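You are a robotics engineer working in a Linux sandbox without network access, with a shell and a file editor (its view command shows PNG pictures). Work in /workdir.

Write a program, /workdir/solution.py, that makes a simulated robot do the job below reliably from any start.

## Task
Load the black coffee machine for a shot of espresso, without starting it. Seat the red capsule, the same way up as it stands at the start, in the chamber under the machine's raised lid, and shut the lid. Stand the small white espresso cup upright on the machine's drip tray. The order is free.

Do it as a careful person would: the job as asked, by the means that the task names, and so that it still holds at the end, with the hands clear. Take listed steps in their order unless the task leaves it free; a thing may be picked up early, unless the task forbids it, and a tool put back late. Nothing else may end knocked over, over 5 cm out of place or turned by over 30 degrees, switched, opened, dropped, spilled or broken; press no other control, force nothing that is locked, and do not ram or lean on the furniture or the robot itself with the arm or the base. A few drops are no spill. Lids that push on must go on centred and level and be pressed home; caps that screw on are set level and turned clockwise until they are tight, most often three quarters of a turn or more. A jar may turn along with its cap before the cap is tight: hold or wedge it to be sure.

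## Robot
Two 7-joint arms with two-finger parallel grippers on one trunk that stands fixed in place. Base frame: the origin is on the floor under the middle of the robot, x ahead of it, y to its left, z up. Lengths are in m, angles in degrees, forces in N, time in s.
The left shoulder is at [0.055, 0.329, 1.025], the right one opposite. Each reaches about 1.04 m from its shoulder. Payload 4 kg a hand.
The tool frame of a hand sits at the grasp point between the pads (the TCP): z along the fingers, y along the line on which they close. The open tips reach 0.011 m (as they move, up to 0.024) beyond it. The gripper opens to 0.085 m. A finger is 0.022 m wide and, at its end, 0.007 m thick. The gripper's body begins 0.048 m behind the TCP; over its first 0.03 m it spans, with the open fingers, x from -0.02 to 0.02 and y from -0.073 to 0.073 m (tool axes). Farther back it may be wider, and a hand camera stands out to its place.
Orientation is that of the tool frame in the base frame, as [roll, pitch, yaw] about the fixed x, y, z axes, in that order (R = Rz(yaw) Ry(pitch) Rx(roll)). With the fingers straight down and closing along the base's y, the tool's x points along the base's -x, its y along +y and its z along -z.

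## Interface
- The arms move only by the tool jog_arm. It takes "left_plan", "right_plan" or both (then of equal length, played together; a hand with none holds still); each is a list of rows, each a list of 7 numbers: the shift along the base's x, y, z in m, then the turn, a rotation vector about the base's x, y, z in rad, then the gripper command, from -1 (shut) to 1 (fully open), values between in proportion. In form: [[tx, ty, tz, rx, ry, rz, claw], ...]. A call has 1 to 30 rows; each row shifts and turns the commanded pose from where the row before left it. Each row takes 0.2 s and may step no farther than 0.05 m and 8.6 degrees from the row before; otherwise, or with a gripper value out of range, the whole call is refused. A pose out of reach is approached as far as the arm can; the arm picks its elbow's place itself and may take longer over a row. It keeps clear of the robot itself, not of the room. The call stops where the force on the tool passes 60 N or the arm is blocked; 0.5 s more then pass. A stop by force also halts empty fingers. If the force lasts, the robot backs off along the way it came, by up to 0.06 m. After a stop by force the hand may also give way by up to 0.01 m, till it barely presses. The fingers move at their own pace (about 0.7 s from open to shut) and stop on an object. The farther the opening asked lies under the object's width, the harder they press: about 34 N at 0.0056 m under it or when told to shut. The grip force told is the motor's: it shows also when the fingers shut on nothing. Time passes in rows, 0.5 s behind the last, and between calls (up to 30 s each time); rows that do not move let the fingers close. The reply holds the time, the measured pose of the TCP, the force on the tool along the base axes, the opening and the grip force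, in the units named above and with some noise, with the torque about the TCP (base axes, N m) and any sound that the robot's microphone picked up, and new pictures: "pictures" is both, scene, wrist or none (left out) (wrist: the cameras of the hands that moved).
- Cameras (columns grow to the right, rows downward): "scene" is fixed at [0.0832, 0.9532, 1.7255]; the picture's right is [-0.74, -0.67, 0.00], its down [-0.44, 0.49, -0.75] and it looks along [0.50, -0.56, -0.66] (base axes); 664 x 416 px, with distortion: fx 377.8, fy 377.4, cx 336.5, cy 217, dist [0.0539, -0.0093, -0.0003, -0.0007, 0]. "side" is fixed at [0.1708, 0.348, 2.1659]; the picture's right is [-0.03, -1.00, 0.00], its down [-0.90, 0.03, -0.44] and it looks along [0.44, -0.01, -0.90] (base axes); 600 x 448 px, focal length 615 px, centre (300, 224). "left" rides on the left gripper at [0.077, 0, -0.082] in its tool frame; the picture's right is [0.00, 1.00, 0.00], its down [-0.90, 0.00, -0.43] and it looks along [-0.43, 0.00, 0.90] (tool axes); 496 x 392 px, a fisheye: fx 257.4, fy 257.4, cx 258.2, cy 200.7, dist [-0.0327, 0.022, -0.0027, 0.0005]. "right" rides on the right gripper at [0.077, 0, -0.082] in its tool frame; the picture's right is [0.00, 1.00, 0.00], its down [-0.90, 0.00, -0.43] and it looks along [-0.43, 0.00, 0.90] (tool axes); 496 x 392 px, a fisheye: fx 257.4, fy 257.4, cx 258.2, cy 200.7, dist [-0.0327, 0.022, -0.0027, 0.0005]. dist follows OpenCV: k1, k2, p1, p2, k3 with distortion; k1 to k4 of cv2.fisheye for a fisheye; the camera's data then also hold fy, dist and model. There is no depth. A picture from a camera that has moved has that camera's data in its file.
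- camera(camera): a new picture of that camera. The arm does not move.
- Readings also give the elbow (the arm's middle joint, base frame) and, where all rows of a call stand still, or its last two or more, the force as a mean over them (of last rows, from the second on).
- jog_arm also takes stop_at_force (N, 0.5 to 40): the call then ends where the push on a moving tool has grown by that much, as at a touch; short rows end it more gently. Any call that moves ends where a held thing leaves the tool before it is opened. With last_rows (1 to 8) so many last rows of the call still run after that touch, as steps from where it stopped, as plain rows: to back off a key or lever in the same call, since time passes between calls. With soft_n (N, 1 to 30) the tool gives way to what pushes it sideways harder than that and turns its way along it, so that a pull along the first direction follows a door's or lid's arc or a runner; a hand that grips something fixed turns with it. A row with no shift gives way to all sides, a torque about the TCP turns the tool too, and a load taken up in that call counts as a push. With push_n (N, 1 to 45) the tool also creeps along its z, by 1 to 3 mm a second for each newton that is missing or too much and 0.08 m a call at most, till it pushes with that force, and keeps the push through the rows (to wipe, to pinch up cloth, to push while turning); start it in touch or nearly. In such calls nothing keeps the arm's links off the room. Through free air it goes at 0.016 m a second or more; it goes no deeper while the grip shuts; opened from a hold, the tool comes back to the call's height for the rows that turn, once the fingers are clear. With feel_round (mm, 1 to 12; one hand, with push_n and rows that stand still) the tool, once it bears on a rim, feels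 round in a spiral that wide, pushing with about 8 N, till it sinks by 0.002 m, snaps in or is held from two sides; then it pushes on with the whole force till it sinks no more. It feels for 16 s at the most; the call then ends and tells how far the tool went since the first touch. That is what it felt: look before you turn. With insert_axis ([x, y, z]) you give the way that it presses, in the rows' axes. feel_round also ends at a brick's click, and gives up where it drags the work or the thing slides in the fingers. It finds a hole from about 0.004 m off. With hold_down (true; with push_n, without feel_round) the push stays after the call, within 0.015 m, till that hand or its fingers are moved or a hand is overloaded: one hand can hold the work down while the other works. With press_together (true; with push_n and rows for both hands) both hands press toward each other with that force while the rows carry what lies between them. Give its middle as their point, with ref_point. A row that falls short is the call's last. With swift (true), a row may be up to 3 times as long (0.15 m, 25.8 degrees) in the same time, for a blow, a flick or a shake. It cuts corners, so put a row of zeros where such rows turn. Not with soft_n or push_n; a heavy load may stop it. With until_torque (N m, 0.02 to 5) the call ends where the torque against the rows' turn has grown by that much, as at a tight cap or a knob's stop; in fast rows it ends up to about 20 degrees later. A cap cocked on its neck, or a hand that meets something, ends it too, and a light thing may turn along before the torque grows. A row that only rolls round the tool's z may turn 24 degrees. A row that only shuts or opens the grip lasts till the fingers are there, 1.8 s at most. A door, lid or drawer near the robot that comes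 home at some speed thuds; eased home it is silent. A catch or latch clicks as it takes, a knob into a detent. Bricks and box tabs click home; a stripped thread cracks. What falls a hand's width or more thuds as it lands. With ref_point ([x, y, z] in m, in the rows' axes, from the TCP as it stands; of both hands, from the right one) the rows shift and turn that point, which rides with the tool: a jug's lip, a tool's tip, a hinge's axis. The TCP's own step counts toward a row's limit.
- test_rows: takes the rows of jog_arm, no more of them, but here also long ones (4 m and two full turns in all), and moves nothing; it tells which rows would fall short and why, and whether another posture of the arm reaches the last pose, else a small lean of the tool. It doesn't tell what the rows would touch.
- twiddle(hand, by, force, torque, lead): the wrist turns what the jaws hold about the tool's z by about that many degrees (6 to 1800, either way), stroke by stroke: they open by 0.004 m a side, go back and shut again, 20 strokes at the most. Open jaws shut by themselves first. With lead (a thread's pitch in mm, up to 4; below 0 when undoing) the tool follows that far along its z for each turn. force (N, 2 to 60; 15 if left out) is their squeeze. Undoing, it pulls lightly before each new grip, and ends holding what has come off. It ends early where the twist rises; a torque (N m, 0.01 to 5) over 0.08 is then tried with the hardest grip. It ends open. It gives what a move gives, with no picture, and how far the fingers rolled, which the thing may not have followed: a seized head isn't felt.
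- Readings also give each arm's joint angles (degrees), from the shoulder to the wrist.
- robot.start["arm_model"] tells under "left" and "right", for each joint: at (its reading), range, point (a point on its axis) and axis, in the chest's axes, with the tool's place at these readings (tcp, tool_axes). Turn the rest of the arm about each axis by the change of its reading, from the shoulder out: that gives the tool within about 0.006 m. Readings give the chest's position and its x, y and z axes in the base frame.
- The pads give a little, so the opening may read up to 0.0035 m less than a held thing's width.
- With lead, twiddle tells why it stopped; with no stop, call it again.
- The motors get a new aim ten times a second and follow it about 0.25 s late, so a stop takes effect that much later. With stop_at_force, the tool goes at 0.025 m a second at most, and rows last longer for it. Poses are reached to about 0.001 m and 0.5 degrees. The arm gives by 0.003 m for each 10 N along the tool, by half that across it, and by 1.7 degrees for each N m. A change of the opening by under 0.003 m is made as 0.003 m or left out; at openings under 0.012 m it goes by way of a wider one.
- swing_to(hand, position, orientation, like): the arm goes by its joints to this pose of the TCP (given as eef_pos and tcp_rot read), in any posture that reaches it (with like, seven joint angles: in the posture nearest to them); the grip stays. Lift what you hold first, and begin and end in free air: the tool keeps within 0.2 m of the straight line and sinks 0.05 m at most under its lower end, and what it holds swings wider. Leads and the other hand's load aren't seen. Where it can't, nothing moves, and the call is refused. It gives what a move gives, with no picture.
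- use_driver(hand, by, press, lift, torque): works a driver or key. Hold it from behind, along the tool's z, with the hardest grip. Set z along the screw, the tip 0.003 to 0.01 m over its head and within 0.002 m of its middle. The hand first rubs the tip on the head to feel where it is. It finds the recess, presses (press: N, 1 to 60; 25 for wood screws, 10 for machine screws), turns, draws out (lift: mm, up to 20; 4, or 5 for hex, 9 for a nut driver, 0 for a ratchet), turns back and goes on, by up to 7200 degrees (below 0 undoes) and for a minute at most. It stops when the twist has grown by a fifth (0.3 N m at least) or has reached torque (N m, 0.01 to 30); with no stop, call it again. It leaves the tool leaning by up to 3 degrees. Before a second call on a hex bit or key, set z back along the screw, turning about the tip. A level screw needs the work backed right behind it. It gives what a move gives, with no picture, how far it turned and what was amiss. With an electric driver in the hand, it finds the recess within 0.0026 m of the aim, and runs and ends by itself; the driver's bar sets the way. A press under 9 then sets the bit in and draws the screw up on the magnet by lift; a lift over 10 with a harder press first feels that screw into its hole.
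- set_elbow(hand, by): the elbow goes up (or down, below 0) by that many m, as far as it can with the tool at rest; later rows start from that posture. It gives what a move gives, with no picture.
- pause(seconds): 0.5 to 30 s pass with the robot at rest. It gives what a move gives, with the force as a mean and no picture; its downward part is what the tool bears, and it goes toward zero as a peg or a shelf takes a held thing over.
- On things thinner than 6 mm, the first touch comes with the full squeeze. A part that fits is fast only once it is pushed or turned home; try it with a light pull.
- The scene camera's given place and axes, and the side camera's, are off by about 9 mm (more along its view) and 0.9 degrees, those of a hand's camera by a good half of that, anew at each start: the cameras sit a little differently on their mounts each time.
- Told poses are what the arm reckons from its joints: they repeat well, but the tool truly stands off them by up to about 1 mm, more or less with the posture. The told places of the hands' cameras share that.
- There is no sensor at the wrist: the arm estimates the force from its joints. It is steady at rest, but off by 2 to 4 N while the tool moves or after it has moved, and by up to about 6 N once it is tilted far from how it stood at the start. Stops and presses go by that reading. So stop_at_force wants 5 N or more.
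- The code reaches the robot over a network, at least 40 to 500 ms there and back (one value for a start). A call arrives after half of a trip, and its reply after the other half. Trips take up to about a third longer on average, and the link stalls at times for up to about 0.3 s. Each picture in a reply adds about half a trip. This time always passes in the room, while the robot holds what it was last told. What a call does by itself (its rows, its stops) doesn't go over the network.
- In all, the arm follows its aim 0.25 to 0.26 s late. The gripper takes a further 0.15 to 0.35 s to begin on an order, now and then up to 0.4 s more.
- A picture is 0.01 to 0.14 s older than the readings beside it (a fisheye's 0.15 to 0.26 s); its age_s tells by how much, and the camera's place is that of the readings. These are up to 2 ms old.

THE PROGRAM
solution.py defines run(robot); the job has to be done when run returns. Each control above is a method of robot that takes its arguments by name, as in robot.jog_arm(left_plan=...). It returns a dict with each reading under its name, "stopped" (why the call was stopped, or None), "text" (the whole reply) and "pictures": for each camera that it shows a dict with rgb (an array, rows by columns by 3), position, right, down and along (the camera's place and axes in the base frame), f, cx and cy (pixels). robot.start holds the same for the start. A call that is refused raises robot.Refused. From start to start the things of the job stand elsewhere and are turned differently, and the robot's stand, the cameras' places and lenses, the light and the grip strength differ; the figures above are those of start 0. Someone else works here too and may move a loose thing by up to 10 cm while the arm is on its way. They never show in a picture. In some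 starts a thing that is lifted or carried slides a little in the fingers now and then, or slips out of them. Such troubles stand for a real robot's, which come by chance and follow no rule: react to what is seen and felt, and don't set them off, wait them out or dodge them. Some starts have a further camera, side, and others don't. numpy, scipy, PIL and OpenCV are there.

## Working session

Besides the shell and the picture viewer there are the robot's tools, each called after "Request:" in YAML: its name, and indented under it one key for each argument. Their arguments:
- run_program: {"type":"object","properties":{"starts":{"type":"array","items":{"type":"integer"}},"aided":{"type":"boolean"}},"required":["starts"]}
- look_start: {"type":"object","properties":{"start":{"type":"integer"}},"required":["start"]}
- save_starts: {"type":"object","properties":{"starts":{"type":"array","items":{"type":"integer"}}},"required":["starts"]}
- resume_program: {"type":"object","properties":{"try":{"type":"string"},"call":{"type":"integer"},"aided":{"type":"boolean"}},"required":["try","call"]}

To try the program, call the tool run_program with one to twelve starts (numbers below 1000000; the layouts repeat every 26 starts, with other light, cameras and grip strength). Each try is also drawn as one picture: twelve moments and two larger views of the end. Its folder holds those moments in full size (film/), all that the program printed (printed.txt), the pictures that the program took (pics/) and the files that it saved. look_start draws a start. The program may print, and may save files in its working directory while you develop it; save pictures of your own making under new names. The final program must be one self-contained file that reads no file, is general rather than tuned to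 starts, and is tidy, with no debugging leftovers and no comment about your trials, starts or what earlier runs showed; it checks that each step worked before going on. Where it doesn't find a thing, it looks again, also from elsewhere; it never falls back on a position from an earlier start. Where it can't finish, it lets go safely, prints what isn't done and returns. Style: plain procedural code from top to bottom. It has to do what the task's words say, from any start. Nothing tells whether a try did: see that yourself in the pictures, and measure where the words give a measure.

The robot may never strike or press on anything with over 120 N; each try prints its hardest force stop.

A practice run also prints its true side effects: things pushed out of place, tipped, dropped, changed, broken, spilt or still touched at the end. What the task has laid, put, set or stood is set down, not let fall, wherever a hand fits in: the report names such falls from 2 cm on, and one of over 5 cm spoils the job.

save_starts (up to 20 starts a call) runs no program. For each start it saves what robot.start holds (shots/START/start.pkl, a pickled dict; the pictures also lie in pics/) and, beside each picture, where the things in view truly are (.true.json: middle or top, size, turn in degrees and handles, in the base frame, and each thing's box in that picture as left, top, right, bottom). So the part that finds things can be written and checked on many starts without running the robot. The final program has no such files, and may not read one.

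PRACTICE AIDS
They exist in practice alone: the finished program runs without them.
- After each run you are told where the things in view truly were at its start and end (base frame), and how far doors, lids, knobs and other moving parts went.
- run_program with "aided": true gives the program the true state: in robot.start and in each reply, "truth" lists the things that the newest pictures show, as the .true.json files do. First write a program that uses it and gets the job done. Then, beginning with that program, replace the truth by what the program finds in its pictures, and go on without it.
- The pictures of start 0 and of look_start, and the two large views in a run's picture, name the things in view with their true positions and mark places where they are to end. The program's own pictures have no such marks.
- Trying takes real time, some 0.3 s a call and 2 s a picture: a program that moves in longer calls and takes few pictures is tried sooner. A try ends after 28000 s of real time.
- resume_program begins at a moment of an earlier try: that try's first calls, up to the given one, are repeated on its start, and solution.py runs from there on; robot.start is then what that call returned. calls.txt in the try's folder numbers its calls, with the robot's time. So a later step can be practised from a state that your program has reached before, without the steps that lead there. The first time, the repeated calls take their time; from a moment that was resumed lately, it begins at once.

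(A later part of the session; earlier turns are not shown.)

Request:
run_program:
  starts: [227,228,229,230,231,232,233,247,260,261,262,263]

```text
start 227: the program ran to its end; ended at 128 s after 68 calls; force stops 0; side effects: none; picture: runs/042_start227/film.png
truly, at the start (base frame, m): coffee capsule middle [0.652, 0.516, 0.933], turned 140.0 degrees; capsule chamber top [0.821, 0.38, 1.11], turned 0.0 degrees; capsule lid middle [0.857, 0.38, 1.195], turned to 62.0 degrees (shut 0.0, open 80.0); espresso cup middle [0.584, 0.153, 0.949], turned 109.0 degrees; coffee machine drip tray top [0.812, 0.38, 0.936], turned 0.0 degrees; hob four zone key middle [0.624, -0.355, 0.926], slid to -0.0 (shut 0.0, open 0.002); hob three zone key middle [0.624, -0.315, 0.926], slid to -0.0 (shut 0.0, open 0.002); hob two zone key middle [0.624, -0.275, 0.926], slid to -0.0 (shut 0.0, open 0.002); hob one zone key middle [0.624, -0.235, 0.926], slid to -0.0 (shut 0.0, open 0.002); hob plus key middle [0.624, -0.175, 0.926], slid to -0.0 (shut 0.0, open 0.002); oven temperature dial middle [0.564, -0.375, 0.82], turned to 0.0 degrees (shut 0.0, open 260.0); hob minus key middle [0.624, -0.135, 0.926], slid to -0.0 (shut 0.0, open 0.002); tap spout middle [0.279, 1.017, 1.192], turned to 0.0 degrees (shut 0.0, open 60.0); hob power key middle [0.624, -0.095, 0.926], slid to -0.0 (shut 0.0, open 0.002)
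truly, at the end (base frame, m): coffee capsule middle [0.823, 0.381, 1.123], turned 133.0 degrees; capsule chamber top [0.821, 0.38, 1.11], turned 0.0 degrees; capsule lid middle [0.827, 0.38, 1.147], turned to -0.0 degrees (shut 0.0, open 80.0); espresso cup middle [0.79, 0.39, 0.965], turned 150.0 degrees; coffee machine drip tray top [0.812, 0.38, 0.936], turned 0.0 degrees; hob four zone key middle [0.624, -0.355, 0.926], slid to -0.0 (shut 0.0, open 0.002); hob three zone key middle [0.624, -0.315, 0.926], slid to -0.0 (shut 0.0, open 0.002); hob two zone key middle [0.624, -0.275, 0.926], slid to -0.0 (shut 0.0, open 0.002); coffee capsule middle [0.645, 0.32, 0.933], turned 0.0 degrees; hob one zone key middle [0.624, -0.235, 0.926], slid to -0.0 (shut 0.0, open 0.002); hob plus key middle [0.624, -0.175, 0.926], slid to -0.0 (shut 0.0, open 0.002); oven temperature dial middle [0.564, -0.375, 0.82], turned to 0.0 degrees (shut 0.0, open 260.0); hob minus key middle [0.624, -0.135, 0.926], slid to -0.0 (shut 0.0, open 0.002); hob power key middle [0.624, -0.095, 0.926], slid to -0.0 (shut 0.0, open 0.002); used capsule pot middle [0.8, 0.245, 0.995], turned 0.0 degrees; microwave power dial middle [0.76, 0.626, 1.114], turned to 180.0 degrees (shut 0.0, open 180.0)
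truly, parts that move: capsule lid turns from 0 (shut) to 80 (open) degrees: 62 at the start, -0 to 62 on the way, -0 at the end; hob four zone key slides from 0 (shut) to 2 (open) mm: -0 at the start, -0 to -0 on the way, -0 at the end; hob three zone key slides from 0 (shut) to 2 (open) mm: -0 at the start, -0 to -0 on the way, -0 at the end; hob two zone key slides from 0 (shut) to 2 (open) mm: -0 at the start, -0 to -0 on the way, -0 at the end; hob one zone key slides from 0 (shut) to 2 (open) mm: -0 at the start, -0 to -0 on the way, -0 at the end; hob plus key slides from 0 (shut) to 2 (open) mm: -0 at the start, -0 to -0 on the way, -0 at the end; oven temperature dial turns from 0 (shut) to 260 (open) degrees: 0 at the start, 0 to 0 on the way, 0 at the end; hob minus key slides from 0 (shut) to 2 (open) mm: -0 at the start, -0 to -0 on the way, -0 at the end
Done: cup on the tray, capsule seated, lid shut.

start 228: the program ran to its end; ended at 128 s after 66 calls; force stops 0; side effects: none; picture: runs/042_start228/film.png
truly, at the start (base frame, m): coffee capsule middle [0.779, -0.214, 0.933], turned 152.0 degrees; capsule chamber top [0.814, -0.347, 1.11], turned -45.0 degrees; capsule lid middle [0.839, -0.372, 1.195], turned to 62.0 degrees (shut 0.0, open 80.0); espresso cup middle [0.542, -0.445, 0.949], turned 170.0 degrees; coffee machine drip tray top [0.808, -0.341, 0.936], turned -45.0 degrees; hob power key middle [0.339, -0.544, 0.926], slid to -0.0 (shut 0.0, open 0.002); hob minus key middle [0.31, -0.572, 0.926], slid to -0.0 (shut 0.0, open 0.002); oven mode dial middle [0.338, -0.459, 0.82], turned to 0.0 degrees (shut 0.0, open 270.0); coffee capsule middle [0.647, -0.265, 0.933], turned -45.0 degrees; hob plus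 key middle [0.282, -0.6, 0.926], slid to -0.0 (shut 0.0, open 0.002); used capsule pot middle [0.704, -0.428, 0.995], turned -45.0 degrees; hob one zone key middle [0.24, -0.643, 0.926], slid to -0.0 (shut 0.0, open 0.002); hob two zone key middle [0.211, -0.671, 0.926], slid to -0.0 (shut 0.0, open 0.002)
truly, at the end (base frame, m): coffee capsule middle [0.814, -0.348, 1.123], turned 143.0 degrees; capsule chamber top [0.814, -0.347, 1.11], turned -45.0 degrees; capsule lid middle [0.818, -0.351, 1.147], turned to -0.0 degrees (shut 0.0, open 80.0); espresso cup middle [0.786, -0.333, 0.965], turned 166.0 degrees; coffee machine drip tray top [0.808, -0.341, 0.936], turned -45.0 degrees; coffee capsule middle [0.647, -0.265, 0.933], turned -45.0 degrees; used capsule pot middle [0.704, -0.428, 0.995], turned -45.0 degrees; microwave power dial middle [0.945, -0.13, 1.114], turned to 180.0 degrees (shut 0.0, open 180.0)
truly, parts that move: capsule lid turns from 0 (shut) to 80 (open) degrees: 62 at the start, -0 to 62 on the way, -0 at the end; hob power key slides from 0 (shut) to 2 (open) mm: -0 at the start, -0 to -0 on the way, -0 at the end; hob minus key slides from 0 (shut) to 2 (open) mm: -0 at the start, -0 to -0 on the way, -0 at the end; oven mode dial turns from 0 (shut) to 270 (open) degrees: 0 at the start, 0 to 0 on the way, 0 at the end; hob plus key slides from 0 (shut) to 2 (open) mm: -0 at the start, -0 to -0 on the way, -0 at the end; hob one zone key slides from 0 (shut) to 2 (open) mm: -0 at the start, -0 to -0 on the way, -0 at the end; hob two zone key slides from 0 (shut) to 2 (open) mm: -0 at the start, -0 to -0 on the way, -0 at the end; microwave power dial turns from 0 (shut) to 180 (open) degrees: 180 at the start, 180 to 180 on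 the way, 180 at the end
Done: cup on the tray, capsule seated, lid shut.

start 229: the program ran to its end; ended at 136 s after 67 calls; force stops 0; side effects: none; picture: runs/042_start229/film.png
truly, at the start (base frame, m): coffee capsule middle [0.597, 0.428, 0.933], turned 106.0 degrees; capsule chamber top [0.821, 0.28, 1.11], turned 0.0 degrees; capsule lid middle [0.857, 0.28, 1.195], turned to 62.0 degrees (shut 0.0, open 80.0); espresso cup middle [0.576, 0.153, 0.949], turned -84.0 degrees; coffee machine drip tray top [0.812, 0.28, 0.936], turned 0.0 degrees; tap spout middle [0.279, 0.917, 1.192], turned to 0.0 degrees (shut 0.0, open 60.0); hob one zone key middle [0.624, -0.335, 0.926], slid to -0.0 (shut 0.0, open 0.002); hob two zone key middle [0.624, -0.375, 0.926], slid to -0.0 (shut 0.0, open 0.002); hob plus key middle [0.624, -0.275, 0.926], slid to -0.0 (shut 0.0, open 0.002); hob three zone key middle [0.624, -0.415, 0.926], slid to -0.0 (shut 0.0, open 0.002); hob minus key middle [0.624, -0.235, 0.926], slid to -0.0 (shut 0.0, open 0.002); hob four zone key middle [0.624, -0.455, 0.926], slid to -0.0 (shut 0.0, open 0.002); hob power key middle [0.624, -0.195, 0.926], slid to -0.0 (shut 0.0, open 0.002); hot tap middle [0.216, 0.995, 0.993], turned to 0.0 degrees (shut 0.0, open 85.0); oven temperature dial middle [0.564, -0.475, 0.82], turned to 0.0 degrees (shut 0.0, open 260.0); cold tap middle [0.343, 0.995, 0.993], turned to 0.0 degrees (shut 0.0, open 85.0)
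truly, at the end (base frame, m): coffee capsule middle [0.821, 0.279, 1.123], turned 92.0 degrees; capsule chamber top [0.821, 0.28, 1.11], turned 0.0 degrees; capsule lid middle [0.827, 0.28, 1.147], turned to -0.0 degrees (shut 0.0, open 80.0); espresso cup middle [0.82, 0.267, 0.965], turned -48.0 degrees; coffee machine drip tray top [0.812, 0.28, 0.936], turned 0.0 degrees; hob one zone key middle [0.624, -0.335, 0.926], slid to -0.0 (shut 0.0, open 0.002); hob two zone key middle [0.624, -0.375, 0.926], slid to -0.0 (shut 0.0, open 0.002); hob plus key middle [0.624, -0.275, 0.926], slid to -0.0 (shut 0.0, open 0.002); hob three zone key middle [0.624, -0.415, 0.926], slid to -0.0 (shut 0.0, open 0.002); coffee capsule middle [0.645, 0.22, 0.933], turned 0.0 degrees; hob minus key middle [0.624, -0.235, 0.926], slid to -0.0 (shut 0.0, open 0.002); hob four zone key middle [0.624, -0.455, 0.926], slid to -0.0 (shut 0.0, open 0.002); hob power key middle [0.624, -0.195, 0.926], slid to -0.0 (shut 0.0, open 0.002); oven temperature dial middle [0.564, -0.475, 0.82], turned to 0.0 degrees (shut 0.0, open 260.0); used capsule pot middle [0.8, 0.145, 0.995], turned 0.0 degrees; oven mode dial middle [0.564, -0.135, 0.82], turned to 0.0 degrees (shut 0.0, open 270.0)
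truly, parts that move: capsule lid turns from 0 (shut) to 80 (open) degrees: 62 at the start, -0 to 62 on the way, -0 at the end; tap spout turns from 0 (shut) to 60 (open) degrees: 0 at the start, 0 to 0 on the way, 0 at the end; hob one zone key slides from 0 (shut) to 2 (open) mm: -0 at the start, -0 to -0 on the way, -0 at the end; hob two zone key slides from 0 (shut) to 2 (open) mm: -0 at the start, -0 to -0 on the way, -0 at the end; hob plus key slides from 0 (shut) to 2 (open) mm: -0 at the start, -0 to -0 on the way, -0 at the end; hob three zone key slides from 0 (shut) to 2 (open) mm: -0 at the start, -0 to -0 on the way, -0 at the end; hob minus key slides from 0 (shut) to 2 (open) mm: -0 at the start, -0 to -0 on the way, -0 at the end; hob four zone key slides from 0 (shut) to 2 (open) mm: -0 at the start, -0 to -0 on the way, -0 at the end
Done: cup on the tray, capsule seated, lid shut.

start 230: the program ran to its end; ended at 135 s after 66 calls; force stops 0; side effects: none; picture: runs/042_start230/film.png
truly, at the start (base frame, m): coffee capsule middle [0.618, 0.354, 0.933], turned -153.0 degrees; capsule chamber top [0.821, 0.28, 1.11], turned 0.0 degrees; capsule lid middle [0.857, 0.28, 1.195], turned to 62.0 degrees (shut 0.0, open 80.0); espresso cup middle [0.688, 0.058, 0.949], turned 73.0 degrees; coffee machine drip tray top [0.812, 0.28, 0.936], turned 0.0 degrees; hob one zone key middle [0.624, -0.335, 0.926], slid to -0.0 (shut 0.0, open 0.002); hob two zone key middle [0.624, -0.375, 0.926], slid to -0.0 (shut 0.0, open 0.002); hob plus key middle [0.624, -0.275, 0.926], slid to -0.0 (shut 0.0, open 0.002); hob three zone key middle [0.624, -0.415, 0.926], slid to -0.0 (shut 0.0, open 0.002); hob minus key middle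 [0.624, -0.235, 0.926], slid to -0.0 (shut 0.0, open 0.002); hob four zone key middle [0.624, -0.455, 0.926], slid to -0.0 (shut 0.0, open 0.002); hob power key middle [0.624, -0.195, 0.926], slid to -0.0 (shut 0.0, open 0.002); coffee capsule middle [0.645, 0.22, 0.933], turned 0.0 degrees; oven temperature dial middle [0.564, -0.475, 0.82], turned to 0.0 degrees (shut 0.0, open 260.0); oven mode dial middle [0.564, -0.135, 0.82], turned to 0.0 degrees (shut 0.0, open 270.0); microwave power dial middle [0.76, 0.526, 1.114], turned to 180.0 degrees (shut 0.0, open 180.0)
truly, at the end (base frame, m): coffee capsule middle [0.819, 0.278, 1.123], turned -154.0 degrees; capsule chamber top [0.821, 0.28, 1.11], turned 0.0 degrees; capsule lid middle [0.827, 0.28, 1.147], turned to -0.0 degrees (shut 0.0, open 80.0); espresso cup middle [0.818, 0.293, 0.965], turned 47.0 degrees; coffee machine drip tray top [0.812, 0.28, 0.936], turned 0.0 degrees; hob one zone key middle [0.624, -0.335, 0.926], slid to -0.0 (shut 0.0, open 0.002); hob two zone key middle [0.624, -0.375, 0.926], slid to -0.0 (shut 0.0, open 0.002); hob plus key middle [0.624, -0.275, 0.926], slid to -0.0 (shut 0.0, open 0.002); hob three zone key middle [0.624, -0.415, 0.926], slid to -0.0 (shut 0.0, open 0.002); coffee capsule middle [0.645, 0.22, 0.933], turned 0.0 degrees; hob minus key middle [0.624, -0.235, 0.926], slid to -0.0 (shut 0.0, open 0.002); hob four zone key middle [0.624, -0.455, 0.926], slid to -0.0 (shut 0.0, open 0.002); hob power key middle [0.624, -0.195, 0.926], slid to -0.0 (shut 0.0, open 0.002); oven temperature dial middle [0.564, -0.475, 0.82], turned to 0.0 degrees (shut 0.0, open 260.0); used capsule pot middle [0.8, 0.145, 0.995], turned 0.0 degrees; oven mode dial middle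 [0.564, -0.135, 0.82], turned to 0.0 degrees (shut 0.0, open 270.0)
truly, parts that move: capsule lid turns from 0 (shut) to 80 (open) degrees: 62 at the start, -0 to 62 on the way, -0 at the end; hob one zone key slides from 0 (shut) to 2 (open) mm: -0 at the start, -0 to -0 on the way, -0 at the end; hob two zone key slides from 0 (shut) to 2 (open) mm: -0 at the start, -0 to -0 on the way, -0 at the end; hob plus key slides from 0 (shut) to 2 (open) mm: -0 at the start, -0 to -0 on the way, -0 at the end; hob three zone key slides from 0 (shut) to 2 (open) mm: -0 at the start, -0 to -0 on the way, -0 at the end; hob minus key slides from 0 (shut) to 2 (open) mm: -0 at the start, -0 to -0 on the way, -0 at the end; hob four zone key slides from 0 (shut) to 2 (open) mm: -0 at the start, -0 to -0 on the way, -0 at the end; hob power key slides from 0 (shut) to 2 (open) mm: -0 at the start, -0 to -0 on the way, -0 at the end
Done: cup on the tray, capsule seated, lid shut.

start 231: the program ran to its end; ended at 131 s after 69 calls; force stops 0; side effects: none; picture: runs/042_start231/film.png
truly, at the start (base frame, m): coffee capsule middle [0.867, -0.109, 0.933], turned -163.0 degrees; capsule chamber top [0.849, -0.312, 1.11], turned -45.0 degrees; capsule lid middle [0.874, -0.337, 1.195], turned to 62.0 degrees (shut 0.0, open 80.0); espresso cup middle [0.628, -0.303, 0.949], turned 72.0 degrees; coffee machine drip tray top [0.843, -0.305, 0.936], turned -45.0 degrees; hob power key middle [0.374, -0.508, 0.926], slid to -0.0 (shut 0.0, open 0.002); hob minus key middle [0.346, -0.537, 0.926], slid to -0.0 (shut 0.0, open 0.002); hob plus key middle [0.317, -0.565, 0.926], slid to -0.0 (shut 0.0, open 0.002); oven mode dial middle [0.374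, -0.423, 0.82], turned to 0.0 degrees (shut 0.0, open 270.0); hob one zone key middle [0.275, -0.607, 0.926], slid to -0.0 (shut 0.0, open 0.002); coffee capsule middle [0.682, -0.23, 0.933], turned -45.0 degrees; hob two zone key middle [0.247, -0.636, 0.926], slid to -0.0 (shut 0.0, open 0.002); used capsule pot middle [0.739, -0.392, 0.995], turned -45.0 degrees; hob three zone key middle [0.218, -0.664, 0.926], slid to -0.0 (shut 0.0, open 0.002); hob four zone key middle [0.19, -0.692, 0.926], slid to -0.0 (shut 0.0, open 0.002)
truly, at the end (base frame, m): coffee capsule middle [0.849, -0.311, 1.123], turned 179.0 degrees; capsule chamber top [0.849, -0.312, 1.11], turned -45.0 degrees; capsule lid middle [0.854, -0.316, 1.147], turned to -0.0 degrees (shut 0.0, open 80.0); espresso cup middle [0.859, -0.302, 0.965], turned 2.0 degrees; coffee machine drip tray top [0.843, -0.305, 0.936], turned -45.0 degrees; coffee capsule middle [0.682, -0.23, 0.933], turned -45.0 degrees; used capsule pot middle [0.739, -0.392, 0.995], turned -45.0 degrees; microwave power dial middle [0.981, -0.095, 1.114], turned to 180.0 degrees (shut 0.0, open 180.0)
truly, parts that move: capsule lid turns from 0 (shut) to 80 (open) degrees: 62 at the start, -0 to 62 on the way, -0 at the end; hob power key slides from 0 (shut) to 2 (open) mm: -0 at the start, -0 to -0 on the way, -0 at the end; hob minus key slides from 0 (shut) to 2 (open) mm: -0 at the start, -0 to -0 on the way, -0 at the end; hob plus key slides from 0 (shut) to 2 (open) mm: -0 at the start, -0 to -0 on the way, -0 at the end; oven mode dial turns from 0 (shut) to 270 (open) degrees: 0 at the start, 0 to 0 on the way, 0 at the end; hob one zone key slides from 0 (shut) to 2 (open) mm: -0 at the start, -0 to -0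 on the way, -0 at the end; hob two zone key slides from 0 (shut) to 2 (open) mm: -0 at the start, -0 to -0 on the way, -0 at the end; hob three zone key slides from 0 (shut) to 2 (open) mm: -0 at the start, -0 to -0 on the way, -0 at the end
Done: cup on the tray, capsule seated, lid shut.

start 232: the program ran to its end; ended at 154 s after 68 calls; force stops 0; side effects: none; picture: runs/042_start232/film.png
truly, at the start (base frame, m): coffee capsule middle [0.727, 0.521, 0.933], turned -70.0 degrees; capsule chamber top [0.821, 0.38, 1.11], turned 0.0 degrees; capsule lid middle [0.857, 0.38, 1.195], turned to 62.0 degrees (shut 0.0, open 80.0); espresso cup middle [0.741, 0.096, 0.949], turned -9.0 degrees; coffee machine drip tray top [0.812, 0.38, 0.936], turned 0.0 degrees; hob four zone key middle [0.624, -0.355, 0.926], slid to -0.0 (shut 0.0, open 0.002); hob three zone key middle [0.624, -0.315, 0.926], slid to -0.0 (shut 0.0, open 0.002); hob two zone key middle [0.624, -0.275, 0.926], slid to -0.0 (shut 0.0, open 0.002); coffee capsule middle [0.645, 0.32, 0.933], turned 0.0 degrees; hob one zone key middle [0.624, -0.235, 0.926], slid to -0.0 (shut 0.0, open 0.002); hob plus key middle [0.624, -0.175, 0.926], slid to -0.0 (shut 0.0, open 0.002); oven temperature dial middle [0.564, -0.375, 0.82], turned to 0.0 degrees (shut 0.0, open 260.0); hob minus key middle [0.624, -0.135, 0.926], slid to -0.0 (shut 0.0, open 0.002); hob power key middle [0.624, -0.095, 0.926], slid to -0.0 (shut 0.0, open 0.002)
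truly, at the end (base frame, m): coffee capsule middle [0.819, 0.378, 1.123], turned -79.0 degrees; capsule chamber top [0.821, 0.38, 1.11], turned 0.0 degrees; capsule lid middle [0.827, 0.38, 1.147], turned to -0.0 degrees (shut 0.0, open 80.0); espresso cup middle [0.821, 0.393, 0.965], turned 48.0 degrees; coffee machine drip tray top [0.812, 0.38, 0.936], turned 0.0 degrees; hob four zone key middle [0.624, -0.355, 0.926], slid to -0.0 (shut 0.0, open 0.002); hob three zone key middle [0.624, -0.315, 0.926], slid to -0.0 (shut 0.0, open 0.002); hob two zone key middle [0.624, -0.275, 0.926], slid to -0.0 (shut 0.0, open 0.002); coffee capsule middle [0.645, 0.32, 0.933], turned 0.0 degrees; hob one zone key middle [0.624, -0.235, 0.926], slid to -0.0 (shut 0.0, open 0.002); hob plus key middle [0.624, -0.175, 0.926], slid to -0.0 (shut 0.0, open 0.002); oven temperature dial middle [0.564, -0.375, 0.82], turned to 0.0 degrees (shut 0.0, open 260.0); hob minus key middle [0.624, -0.135, 0.926], slid to -0.0 (shut 0.0, open 0.002); hob power key middle [0.624, -0.095, 0.926], slid to -0.0 (shut 0.0, open 0.002); used capsule pot middle [0.8, 0.245, 0.995], turned 0.0 degrees; microwave power dial middle [0.76, 0.626, 1.114], turned to 180.0 degrees (shut 0.0, open 180.0)
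truly, parts that move: capsule lid turns from 0 (shut) to 80 (open) degrees: 62 at the start, -0 to 62 on the way, -0 at the end; hob four zone key slides from 0 (shut) to 2 (open) mm: -0 at the start, -0 to -0 on the way, -0 at the end; hob three zone key slides from 0 (shut) to 2 (open) mm: -0 at the start, -0 to -0 on the way, -0 at the end; hob two zone key slides from 0 (shut) to 2 (open) mm: -0 at the start, -0 to -0 on the way, -0 at the end; hob one zone key slides from 0 (shut) to 2 (open) mm: -0 at the start, -0 to -0 on the way, -0 at the end; hob plus key slides from 0 (shut) to 2 (open) mm: -0 at the start, -0 to -0 on the way, -0 at the end; oven temperature dial turns from 0 (shut) to 260 (open) degrees: 0 at the start, 0 to 0 on the way, 0 at the end; hob minus key slides from 0 (shut) to 2 (open) mm: -0 at the start, -0 to -0 on the way, -0 at the end
Done: cup on the tray, capsule seated, lid shut.

start 233: the program ran to its end; ended at 146 s after 66 calls; force stops 0; side effects: none; picture: runs/042_start233/film.png
truly, at the start (base frame, m): coffee capsule middle [0.686, 0.327, 0.933], turned 154.0 degrees; capsule chamber top [0.821, 0.28, 1.11], turned 0.0 degrees; capsule lid middle [0.857, 0.28, 1.195], turned to 62.0 degrees (shut 0.0, open 80.0); espresso cup middle [0.691, 0.005, 0.949], turned -177.0 degrees; coffee machine drip tray top [0.812, 0.28, 0.936], turned 0.0 degrees; hob one zone key middle [0.624, -0.335, 0.926], slid to -0.0 (shut 0.0, open 0.002); hob two zone key middle [0.624, -0.375, 0.926], slid to -0.0 (shut 0.0, open 0.002); hob plus key middle [0.624, -0.275, 0.926], slid to -0.0 (shut 0.0, open 0.002); hob three zone key middle [0.624, -0.415, 0.926], slid to -0.0 (shut 0.0, open 0.002); hob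 minus key middle [0.624, -0.235, 0.926], slid to -0.0 (shut 0.0, open 0.002); hob four zone key middle [0.624, -0.455, 0.926], slid to -0.0 (shut 0.0, open 0.002); hob power key middle [0.624, -0.195, 0.926], slid to -0.0 (shut 0.0, open 0.002); coffee capsule middle [0.645, 0.22, 0.933], turned 0.0 degrees; oven temperature dial middle [0.564, -0.475, 0.82], turned to 0.0 degrees (shut 0.0, open 260.0); oven mode dial middle [0.564, -0.135, 0.82], turned to 0.0 degrees (shut 0.0, open 270.0); microwave power dial middle [0.76, 0.526, 1.114], turned to 180.0 degrees (shut 0.0, open 180.0)
truly, at the end (base frame, m): coffee capsule middle [0.824, 0.28, 1.123], turned 152.0 degrees; capsule chamber top [0.821, 0.28, 1.11], turned 0.0 degrees; capsule lid middle [0.827, 0.28, 1.147], turned to -0.0 degrees (shut 0.0, open 80.0); espresso cup middle [0.79, 0.272, 0.965], turned -159.0 degrees; coffee machine drip tray top [0.812, 0.28, 0.936], turned 0.0 degrees; hob one zone key middle [0.624, -0.335, 0.926], slid to -0.0 (shut 0.0, open 0.002); hob two zone key middle [0.624, -0.375, 0.926], slid to -0.0 (shut 0.0, open 0.002); hob plus key middle [0.624, -0.275, 0.926], slid to -0.0 (shut 0.0, open 0.002); hob three zone key middle [0.624, -0.415, 0.926], slid to -0.0 (shut 0.0, open 0.002); coffee capsule middle [0.645, 0.22, 0.933], turned 0.0 degrees; hob minus key middle [0.624, -0.235, 0.926], slid to -0.0 (shut 0.0, open 0.002); hob four zone key middle [0.624, -0.455, 0.926], slid to -0.0 (shut 0.0, open 0.002); hob power key middle [0.624, -0.195, 0.926], slid to -0.0 (shut 0.0, open 0.002); oven temperature dial middle [0.564, -0.475, 0.82], turned to 0.0 degrees (shut 0.0, open 260.0); used capsule pot middle [0.8, 0.145, 0.995], turned 0.0 degrees; oven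 mode dial middle [0.564, -0.135, 0.82], turned to 0.0 degrees (shut 0.0, open 270.0)
truly, parts that move: capsule lid turns from 0 (shut) to 80 (open) degrees: 62 at the start, -0 to 62 on the way, -0 at the end; hob one zone key slides from 0 (shut) to 2 (open) mm: -0 at the start, -0 to -0 on the way, -0 at the end; hob two zone key slides from 0 (shut) to 2 (open) mm: -0 at the start, -0 to -0 on the way, -0 at the end; hob plus key slides from 0 (shut) to 2 (open) mm: -0 at the start, -0 to -0 on the way, -0 at the end; hob three zone key slides from 0 (shut) to 2 (open) mm: -0 at the start, -0 to -0 on the way, -0 at the end; hob minus key slides from 0 (shut) to 2 (open) mm: -0 at the start, -0 to -0 on the way, -0 at the end; hob four zone key slides from 0 (shut) to 2 (open) mm: -0 at the start, -0 to -0 on the way, -0 at the end; hob power key slides from 0 (shut) to 2 (open) mm: -0 at the start, -0 to -0 on the way, -0 at the end
Done: cup on the tray, capsule seated, lid shut.

start 247: the program ran to its end; ended at 132 s after 67 calls; force stops 0; side effects: none; picture: runs/042_start247/film.png
truly, at the start (base frame, m): coffee capsule middle [0.805, -0.114, 0.933], turned -70.0 degrees; capsule chamber top [0.849, -0.312, 1.11], turned -45.0 degrees; capsule lid middle [0.874, -0.337, 1.195], turned to 62.0 degrees (shut 0.0, open 80.0); espresso cup middle [0.509, -0.35, 0.949], turned 2.0 degrees; coffee machine drip tray top [0.843, -0.305, 0.936], turned -45.0 degrees; hob power key middle [0.374, -0.508, 0.926], slid to -0.0 (shut 0.0, open 0.002); hob minus key middle [0.346, -0.537, 0.926], slid to -0.0 (shut 0.0, open 0.002); hob plus key middle [0.317, -0.565, 0.926], slid to -0.0 (shut 0.0, open 0.002); oven mode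 dial middle [0.374, -0.423, 0.82], turned to 0.0 degrees (shut 0.0, open 270.0); hob one zone key middle [0.275, -0.607, 0.926], slid to -0.0 (shut 0.0, open 0.002); coffee capsule middle [0.682, -0.23, 0.933], turned -45.0 degrees; hob two zone key middle [0.247, -0.636, 0.926], slid to -0.0 (shut 0.0, open 0.002); used capsule pot middle [0.739, -0.392, 0.995], turned -45.0 degrees; hob three zone key middle [0.218, -0.664, 0.926], slid to -0.0 (shut 0.0, open 0.002); hob four zone key middle [0.19, -0.692, 0.926], slid to -0.0 (shut 0.0, open 0.002)
truly, at the end (base frame, m): coffee capsule middle [0.849, -0.313, 1.123], turned -87.0 degrees; capsule chamber top [0.849, -0.312, 1.11], turned -45.0 degrees; capsule lid middle [0.853, -0.316, 1.147], turned to -0.0 degrees (shut 0.0, open 80.0); espresso cup middle [0.858, -0.302, 0.965], turned 2.0 degrees; coffee machine drip tray top [0.843, -0.305, 0.936], turned -45.0 degrees; coffee capsule middle [0.682, -0.23, 0.933], turned -45.0 degrees; used capsule pot middle [0.739, -0.392, 0.995], turned -45.0 degrees; microwave power dial middle [0.981, -0.095, 1.114], turned to 180.0 degrees (shut 0.0, open 180.0)
truly, parts that move: capsule lid turns from 0 (shut) to 80 (open) degrees: 62 at the start, -0 to 62 on the way, -0 at the end; hob power key slides from 0 (shut) to 2 (open) mm: -0 at the start, -0 to -0 on the way, -0 at the end; hob minus key slides from 0 (shut) to 2 (open) mm: -0 at the start, -0 to -0 on the way, -0 at the end; hob plus key slides from 0 (shut) to 2 (open) mm: -0 at the start, -0 to -0 on the way, -0 at the end; oven mode dial turns from 0 (shut) to 270 (open) degrees: 0 at the start, 0 to 0 on the way, 0 at the end; hob one zone key slides from 0 (shut) to 2 (open) mm: -0 at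 the start, -0 to -0 on the way, -0 at the end; hob two zone key slides from 0 (shut) to 2 (open) mm: -0 at the start, -0 to -0 on the way, -0 at the end; hob three zone key slides from 0 (shut) to 2 (open) mm: -0 at the start, -0 to -0 on the way, -0 at the end
Done: cup on the tray, capsule seated, lid shut.

start 260: the program ran to its end; ended at 132 s after 66 calls; force stops 0; side effects: none; picture: runs/042_start260/film.png
truly, at the start (base frame, m): coffee capsule middle [0.572, 0.519, 0.933], turned 177.0 degrees; capsule chamber top [0.821, 0.43, 1.11], turned 0.0 degrees; capsule lid middle [0.857, 0.43, 1.195], turned to 62.0 degrees (shut 0.0, open 80.0); espresso cup middle [0.661, 0.16, 0.949], turned -39.0 degrees; coffee machine drip tray top [0.812, 0.43, 0.936], turned 0.0 degrees; hob four zone key middle [0.624, -0.305, 0.926], slid to -0.0 (shut 0.0, open 0.002); hob three zone key middle [0.624, -0.265, 0.926], slid to -0.0 (shut 0.0, open 0.002); hob two zone key middle [0.624, -0.225, 0.926], slid to -0.0 (shut 0.0, open 0.002); hob one zone key middle [0.624, -0.185, 0.926], slid to -0.0 (shut 0.0, open 0.002); oven temperature dial middle [0.564, -0.325, 0.82], turned to 0.0 degrees (shut 0.0, open 260.0); hob plus key middle [0.624, -0.125, 0.926], slid to -0.0 (shut 0.0, open 0.002); hob minus key middle [0.624, -0.085, 0.926], slid to -0.0 (shut 0.0, open 0.002); tap spout middle [0.279, 1.067, 1.192], turned to 0.0 degrees (shut 0.0, open 60.0); hob power key middle [0.624, -0.045, 0.926], slid to -0.0 (shut 0.0, open 0.002)
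truly, at the end (base frame, m): coffee capsule middle [0.819, 0.428, 1.123], turned 172.0 degrees; capsule chamber top [0.821, 0.43, 1.11], turned 0.0 degrees; capsule lid middle [0.827, 0.43, 1.147], turned to -0.0 degrees (shut 0.0, open 80.0); espresso cup middle [0.819, 0.417, 0.965], turned -47.0 degrees; coffee machine drip tray top [0.812, 0.43, 0.936], turned 0.0 degrees; hob four zone key middle [0.624, -0.305, 0.926], slid to -0.0 (shut 0.0, open 0.002); hob three zone key middle [0.624, -0.265, 0.926], slid to -0.0 (shut 0.0, open 0.002); coffee capsule middle [0.645, 0.37, 0.933], turned 0.0 degrees; hob two zone key middle [0.624, -0.225, 0.926], slid to -0.0 (shut 0.0, open 0.002); hob one zone key middle [0.624, -0.185, 0.926], slid to -0.0 (shut 0.0, open 0.002); oven temperature dial middle [0.564, -0.325, 0.82], turned to 0.0 degrees (shut 0.0, open 260.0); hob plus key middle [0.624, -0.125, 0.926], slid to -0.0 (shut 0.0, open 0.002); hob minus key middle [0.624, -0.085, 0.926], slid to -0.0 (shut 0.0, open 0.002); used capsule pot middle [0.8, 0.295, 0.995], turned 0.0 degrees; hob power key middle [0.624, -0.045, 0.926], slid to -0.0 (shut 0.0, open 0.002); microwave power dial middle [0.76, 0.676, 1.114], turned to 180.0 degrees (shut 0.0, open 180.0)
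truly, parts that move: capsule lid turns from 0 (shut) to 80 (open) degrees: 62 at the start, -0 to 62 on the way, -0 at the end; hob four zone key slides from 0 (shut) to 2 (open) mm: -0 at the start, -0 to -0 on the way, -0 at the end; hob three zone key slides from 0 (shut) to 2 (open) mm: -0 at the start, -0 to -0 on the way, -0 at the end; hob two zone key slides from 0 (shut) to 2 (open) mm: -0 at the start, -0 to -0 on the way, -0 at the end; hob one zone key slides from 0 (shut) to 2 (open) mm: -0 at the start, -0 to -0 on the way, -0 at the end; oven temperature dial turns from 0 (shut) to 260 (open) degrees: 0 at the start, 0 to 0 on the way, 0 at the end; hob plus key slides from 0 (shut) to 2 (open) mm: -0 at the start, -0 to -0 on the way, -0 at the end; hob minus key slides from 0 (shut) to 2 (open) mm: -0 at the start, -0 to -0 on the way, -0 at the end
Done: cup on the tray, capsule seated, lid shut.

start 261: the program ran to its end; ended at 129 s after 64 calls; force stops 0; side effects: none; picture: runs/042_start261/film.png
truly, at the start (base frame, m): coffee capsule middle [0.8, -0.276, 0.933], turned -109.0 degrees; capsule chamber top [0.849, -0.453, 1.11], turned -45.0 degrees; capsule lid middle [0.874, -0.478, 1.195], turned to 62.0 degrees (shut 0.0, open 80.0); espresso cup middle [0.571, -0.556, 0.949], turned -52.0 degrees; coffee machine drip tray top [0.843, -0.447, 0.936], turned -45.0 degrees; coffee capsule middle [0.682, -0.371, 0.933], turned -45.0 degrees; hob power key middle [0.374, -0.65, 0.926], slid to -0.0 (shut 0.0, open 0.002); oven mode dial middle [0.374, -0.565, 0.82], turned to 0.0 degrees (shut 0.0, open 270.0); hob minus key middle [0.346, -0.678, 0.926], slid to -0.0 (shut 0.0, open 0.002); hob plus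 key middle [0.317, -0.706, 0.926], slid to -0.0 (shut 0.0, open 0.002); used capsule pot middle [0.739, -0.534, 0.995], turned -45.0 degrees
truly, at the end (base frame, m): coffee capsule middle [0.849, -0.453, 1.123], turned -123.0 degrees; capsule chamber top [0.849, -0.453, 1.11], turned -45.0 degrees; capsule lid middle [0.853, -0.457, 1.147], turned to -0.0 degrees (shut 0.0, open 80.0); espresso cup middle [0.839, -0.462, 0.965], turned -95.0 degrees; coffee machine drip tray top [0.843, -0.447, 0.936], turned -45.0 degrees; coffee capsule middle [0.682, -0.371, 0.933], turned -45.0 degrees; used capsule pot middle [0.739, -0.534, 0.995], turned -45.0 degrees; microwave power dial middle [0.981, -0.236, 1.114], turned to 180.0 degrees (shut 0.0, open 180.0)
truly, parts that move: capsule lid turns from 0 (shut) to 80 (open) degrees: 62 at the start, -0 to 62 on the way, -0 at the end; hob power key slides from 0 (shut) to 2 (open) mm: -0 at the start, -0 to -0 on the way, -0 at the end; oven mode dial turns from 0 (shut) to 270 (open) degrees: 0 at the start, 0 to 0 on the way, 0 at the end; hob minus key slides from 0 (shut) to 2 (open) mm: -0 at the start, -0 to -0 on the way, -0 at the end; hob plus key slides from 0 (shut) to 2 (open) mm: -0 at the start, -0 to -0 on the way, -0 at the end; microwave power dial turns from 0 (shut) to 180 (open) degrees: 180 at the start, 180 to 180 on the way, 180 at the end; microwave timer dial turns from 0 (shut) to 300 (open) degrees: -0 at the start, -0 to -0 on the way, -0 at the end; microwave door turns from 0 (shut) to 100 (open) degrees: 0 at the start, 0 to 0 on the way, 0 at the end
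Done: cup on the tray, capsule seated, lid shut.

start 262: the program ran to its end; ended at 120 s after 66 calls; force stops 0; side effects: none; picture: runs/042_start262/film.png
truly, at the start (base frame, m): coffee capsule middle [0.664, 0.58, 0.933], turned -114.0 degrees; capsule chamber top [0.821, 0.43, 1.11], turned 0.0 degrees; capsule lid middle [0.857, 0.43, 1.195], turned to 62.0 degrees (shut 0.0, open 80.0); espresso cup middle [0.65, 0.22, 0.949], turned -114.0 degrees; coffee machine drip tray top [0.812, 0.43, 0.936], turned 0.0 degrees; hob four zone key middle [0.624, -0.305, 0.926], slid to -0.0 (shut 0.0, open 0.002); hob three zone key middle [0.624, -0.265, 0.926], slid to -0.0 (shut 0.0, open 0.002); hob two zone key middle [0.624, -0.225, 0.926], slid to -0.0 (shut 0.0, open 0.002); hob one zone key middle [0.624, -0.185, 0.926], slid to -0.0 (shut 0.0, open 0.002); oven temperature dial middle [0.564, -0.325, 0.82], turned to 0.0 degrees (shut 0.0, open 260.0); hob plus key middle [0.624, -0.125, 0.926], slid to -0.0 (shut 0.0, open 0.002); hob minus key middle [0.624, -0.085, 0.926], slid to -0.0 (shut 0.0, open 0.002); tap spout middle [0.279, 1.067, 1.192], turned to 0.0 degrees (shut 0.0, open 60.0); hob power key middle [0.624, -0.045, 0.926], slid to -0.0 (shut 0.0, open 0.002)
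truly, at the end (base frame, m): coffee capsule middle [0.821, 0.429, 1.123], turned -121.0 degrees; capsule chamber top [0.821, 0.43, 1.11], turned 0.0 degrees; capsule lid middle [0.827, 0.43, 1.147], turned to -0.0 degrees (shut 0.0, open 80.0); espresso cup middle [0.791, 0.421, 0.965], turned -150.0 degrees; coffee machine drip tray top [0.812, 0.43, 0.936], turned 0.0 degrees; hob four zone key middle [0.624, -0.305, 0.926], slid to -0.0 (shut 0.0, open 0.002); hob three zone key middle [0.624, -0.265, 0.926], slid to -0.0 (shut 0.0, open 0.002); coffee capsule middle [0.645, 0.37, 0.933], turned 0.0 degrees; hob two zone key middle [0.624, -0.225, 0.926], slid to -0.0 (shut 0.0, open 0.002); hob one zone key middle [0.624, -0.185, 0.926], slid to -0.0 (shut 0.0, open 0.002); oven temperature dial middle [0.564, -0.325, 0.82], turned to 0.0 degrees (shut 0.0, open 260.0); hob plus key middle [0.624, -0.125, 0.926], slid to -0.0 (shut 0.0, open 0.002); hob minus key middle [0.624, -0.085, 0.926], slid to -0.0 (shut 0.0, open 0.002); used capsule pot middle [0.8, 0.295, 0.995], turned 0.0 degrees; hob power key middle [0.624, -0.045, 0.926], slid to -0.0 (shut 0.0, open 0.002); microwave power dial middle [0.76, 0.676, 1.114], turned to 180.0 degrees (shut 0.0, open 180.0)
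truly, parts that move: capsule lid turns from 0 (shut) to 80 (open) degrees: 62 at the start, 0 to 62 on the way, -0 at the end; hob four zone key slides from 0 (shut) to 2 (open) mm: -0 at the start, -0 to -0 on the way, -0 at the end; hob three zone key slides from 0 (shut) to 2 (open) mm: -0 at the start, -0 to -0 on the way, -0 at the end; hob two zone key slides from 0 (shut) to 2 (open) mm: -0 at the start, -0 to -0 on the way, -0 at the end; hob one zone key slides from 0 (shut) to 2 (open) mm: -0 at the start, -0 to -0 on the way, -0 at the end; oven temperature dial turns from 0 (shut) to 260 (open) degrees: 0 at the start, 0 to 0 on the way, 0 at the end; hob plus key slides from 0 (shut) to 2 (open) mm: -0 at the start, -0 to -0 on the way, -0 at the end; hob minus key slides from 0 (shut) to 2 (open) mm: -0 at the start, -0 to -0 on the way, -0 at the end
Done: cup on the tray, capsule seated, lid shut.

start 263: the program ran to its end; ended at 116 s after 64 calls; force stops 0; side effects: none; picture: runs/042_start263/film.png
truly, at the start (base frame, m): coffee capsule middle [0.665, 0.53, 0.933], turned 61.0 degrees; capsule chamber top [0.821, 0.43, 1.11], turned 0.0 degrees; capsule lid middle [0.857, 0.43, 1.195], turned to 62.0 degrees (shut 0.0, open 80.0); espresso cup middle [0.614, 0.179, 0.949], turned 158.0 degrees; coffee machine drip tray top [0.812, 0.43, 0.936], turned 0.0 degrees; hob four zone key middle [0.624, -0.305, 0.926], slid to -0.0 (shut 0.0, open 0.002); hob three zone key middle [0.624, -0.265, 0.926], slid to -0.0 (shut 0.0, open 0.002); hob two zone key middle [0.624, -0.225, 0.926], slid to -0.0 (shut 0.0, open 0.002); hob one zone key middle [0.624, -0.185, 0.926], slid to -0.0 (shut 0.0, open 0.002);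 oven temperature dial middle [0.564, -0.325, 0.82], turned to 0.0 degrees (shut 0.0, open 260.0); hob plus key middle [0.624, -0.125, 0.926], slid to -0.0 (shut 0.0, open 0.002); hob minus key middle [0.624, -0.085, 0.926], slid to -0.0 (shut 0.0, open 0.002); tap spout middle [0.279, 1.067, 1.192], turned to 0.0 degrees (shut 0.0, open 60.0); hob power key middle [0.624, -0.045, 0.926], slid to -0.0 (shut 0.0, open 0.002)
truly, at the end (base frame, m): coffee capsule middle [0.818, 0.432, 1.123], turned 52.0 degrees; capsule chamber top [0.821, 0.43, 1.11], turned 0.0 degrees; capsule lid middle [0.827, 0.43, 1.147], turned to -0.0 degrees (shut 0.0, open 80.0); espresso cup middle [0.788, 0.433, 0.965], turned 170.0 degrees; coffee machine drip tray top [0.812, 0.43, 0.936], turned 0.0 degrees; hob four zone key middle [0.624, -0.305, 0.926], slid to -0.0 (shut 0.0, open 0.002); hob three zone key middle [0.624, -0.265, 0.926], slid to -0.0 (shut 0.0, open 0.002); coffee capsule middle [0.645, 0.37, 0.933], turned 0.0 degrees; hob two zone key middle [0.624, -0.225, 0.926], slid to -0.0 (shut 0.0, open 0.002); hob one zone key middle [0.624, -0.185, 0.926], slid to -0.0 (shut 0.0, open 0.002); oven temperature dial middle [0.564, -0.325, 0.82], turned to 0.0 degrees (shut 0.0, open 260.0); hob plus key middle [0.624, -0.125, 0.926], slid to -0.0 (shut 0.0, open 0.002); hob minus key middle [0.624, -0.085, 0.926], slid to -0.0 (shut 0.0, open 0.002); used capsule pot middle [0.8, 0.295, 0.995], turned 0.0 degrees; hob power key middle [0.624, -0.045, 0.926], slid to -0.0 (shut 0.0, open 0.002); microwave power dial middle [0.76, 0.676, 1.114], turned to 180.0 degrees (shut 0.0, open 180.0)
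truly, parts that move: capsule lid turns from 0 (shut) to 80 (open) degrees: 62 at the start, -0 to 62 on the way, -0 at the end; hob four zone key slides from 0 (shut) to 2 (open) mm: -0 at the start, -0 to -0 on the way, -0 at the end; hob three zone key slides from 0 (shut) to 2 (open) mm: -0 at the start, -0 to -0 on the way, -0 at the end; hob two zone key slides from 0 (shut) to 2 (open) mm: -0 at the start, -0 to -0 on the way, -0 at the end; hob one zone key slides from 0 (shut) to 2 (open) mm: -0 at the start, -0 to -0 on the way, -0 at the end; oven temperature dial turns from 0 (shut) to 260 (open) degrees: 0 at the start, 0 to 0 on the way, 0 at the end; hob plus key slides from 0 (shut) to 2 (open) mm: -0 at the start, -0 to -0 on the way, -0 at the end; hob minus key slides from 0 (shut) to 2 (open) mm: -0 at the start, -0 to -0 on the way, -0 at the end
Done: cup on the tray, capsule seated, lid shut.
```

```bash
cd /workdir && cmp solution.py dev/final_v042.py && echo same && ls -d runs/042* && ls runs/042_start227 runs/042_start227/film runs/042_start227/pics | head -80
```

```text
same
runs/042_start227
runs/042_start228
runs/042_start229
runs/042_start230
runs/042_start231
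runs/042_start232
runs/042_start233
runs/042_start247
runs/042_start260
runs/042_start261
runs/042_start262
runs/042_start263
runs/042_start227:
calls.txt
film
film.png
pics
printed.txt
solution.py

runs/042_start227/film:
00_0s.png
01_7s.png
02_20s.png
03_33s.png
04_44s.png
05_58s.png
06_63s.png
07_75s.png
08_88s.png
09_102s.png
10_117s.png
11_128s.png

runs/042_start227/pics:
000_left.json
000_left.png
000_right.json
000_right.png
000_scene.json
000_scene.png
000_side.json
000_side.png
001_scene.json
001_scene.png
007_left.json
007_left.png
009_left.json
009_left.png
011_left.json
011_left.png
014_left.json
014_left.png
020_left.json
020_left.png
022_left.json
022_left.png
028_left.json
028_left.png
030_left.json
030_left.png
035_left.json
035_left.png
039_left.json
039_left.png
043_left.json
043_left.png
045_left.json
045_left.png
051_left.json
051_left.png
058_left.json
058_left.png
087_left.json
087_left.png
```

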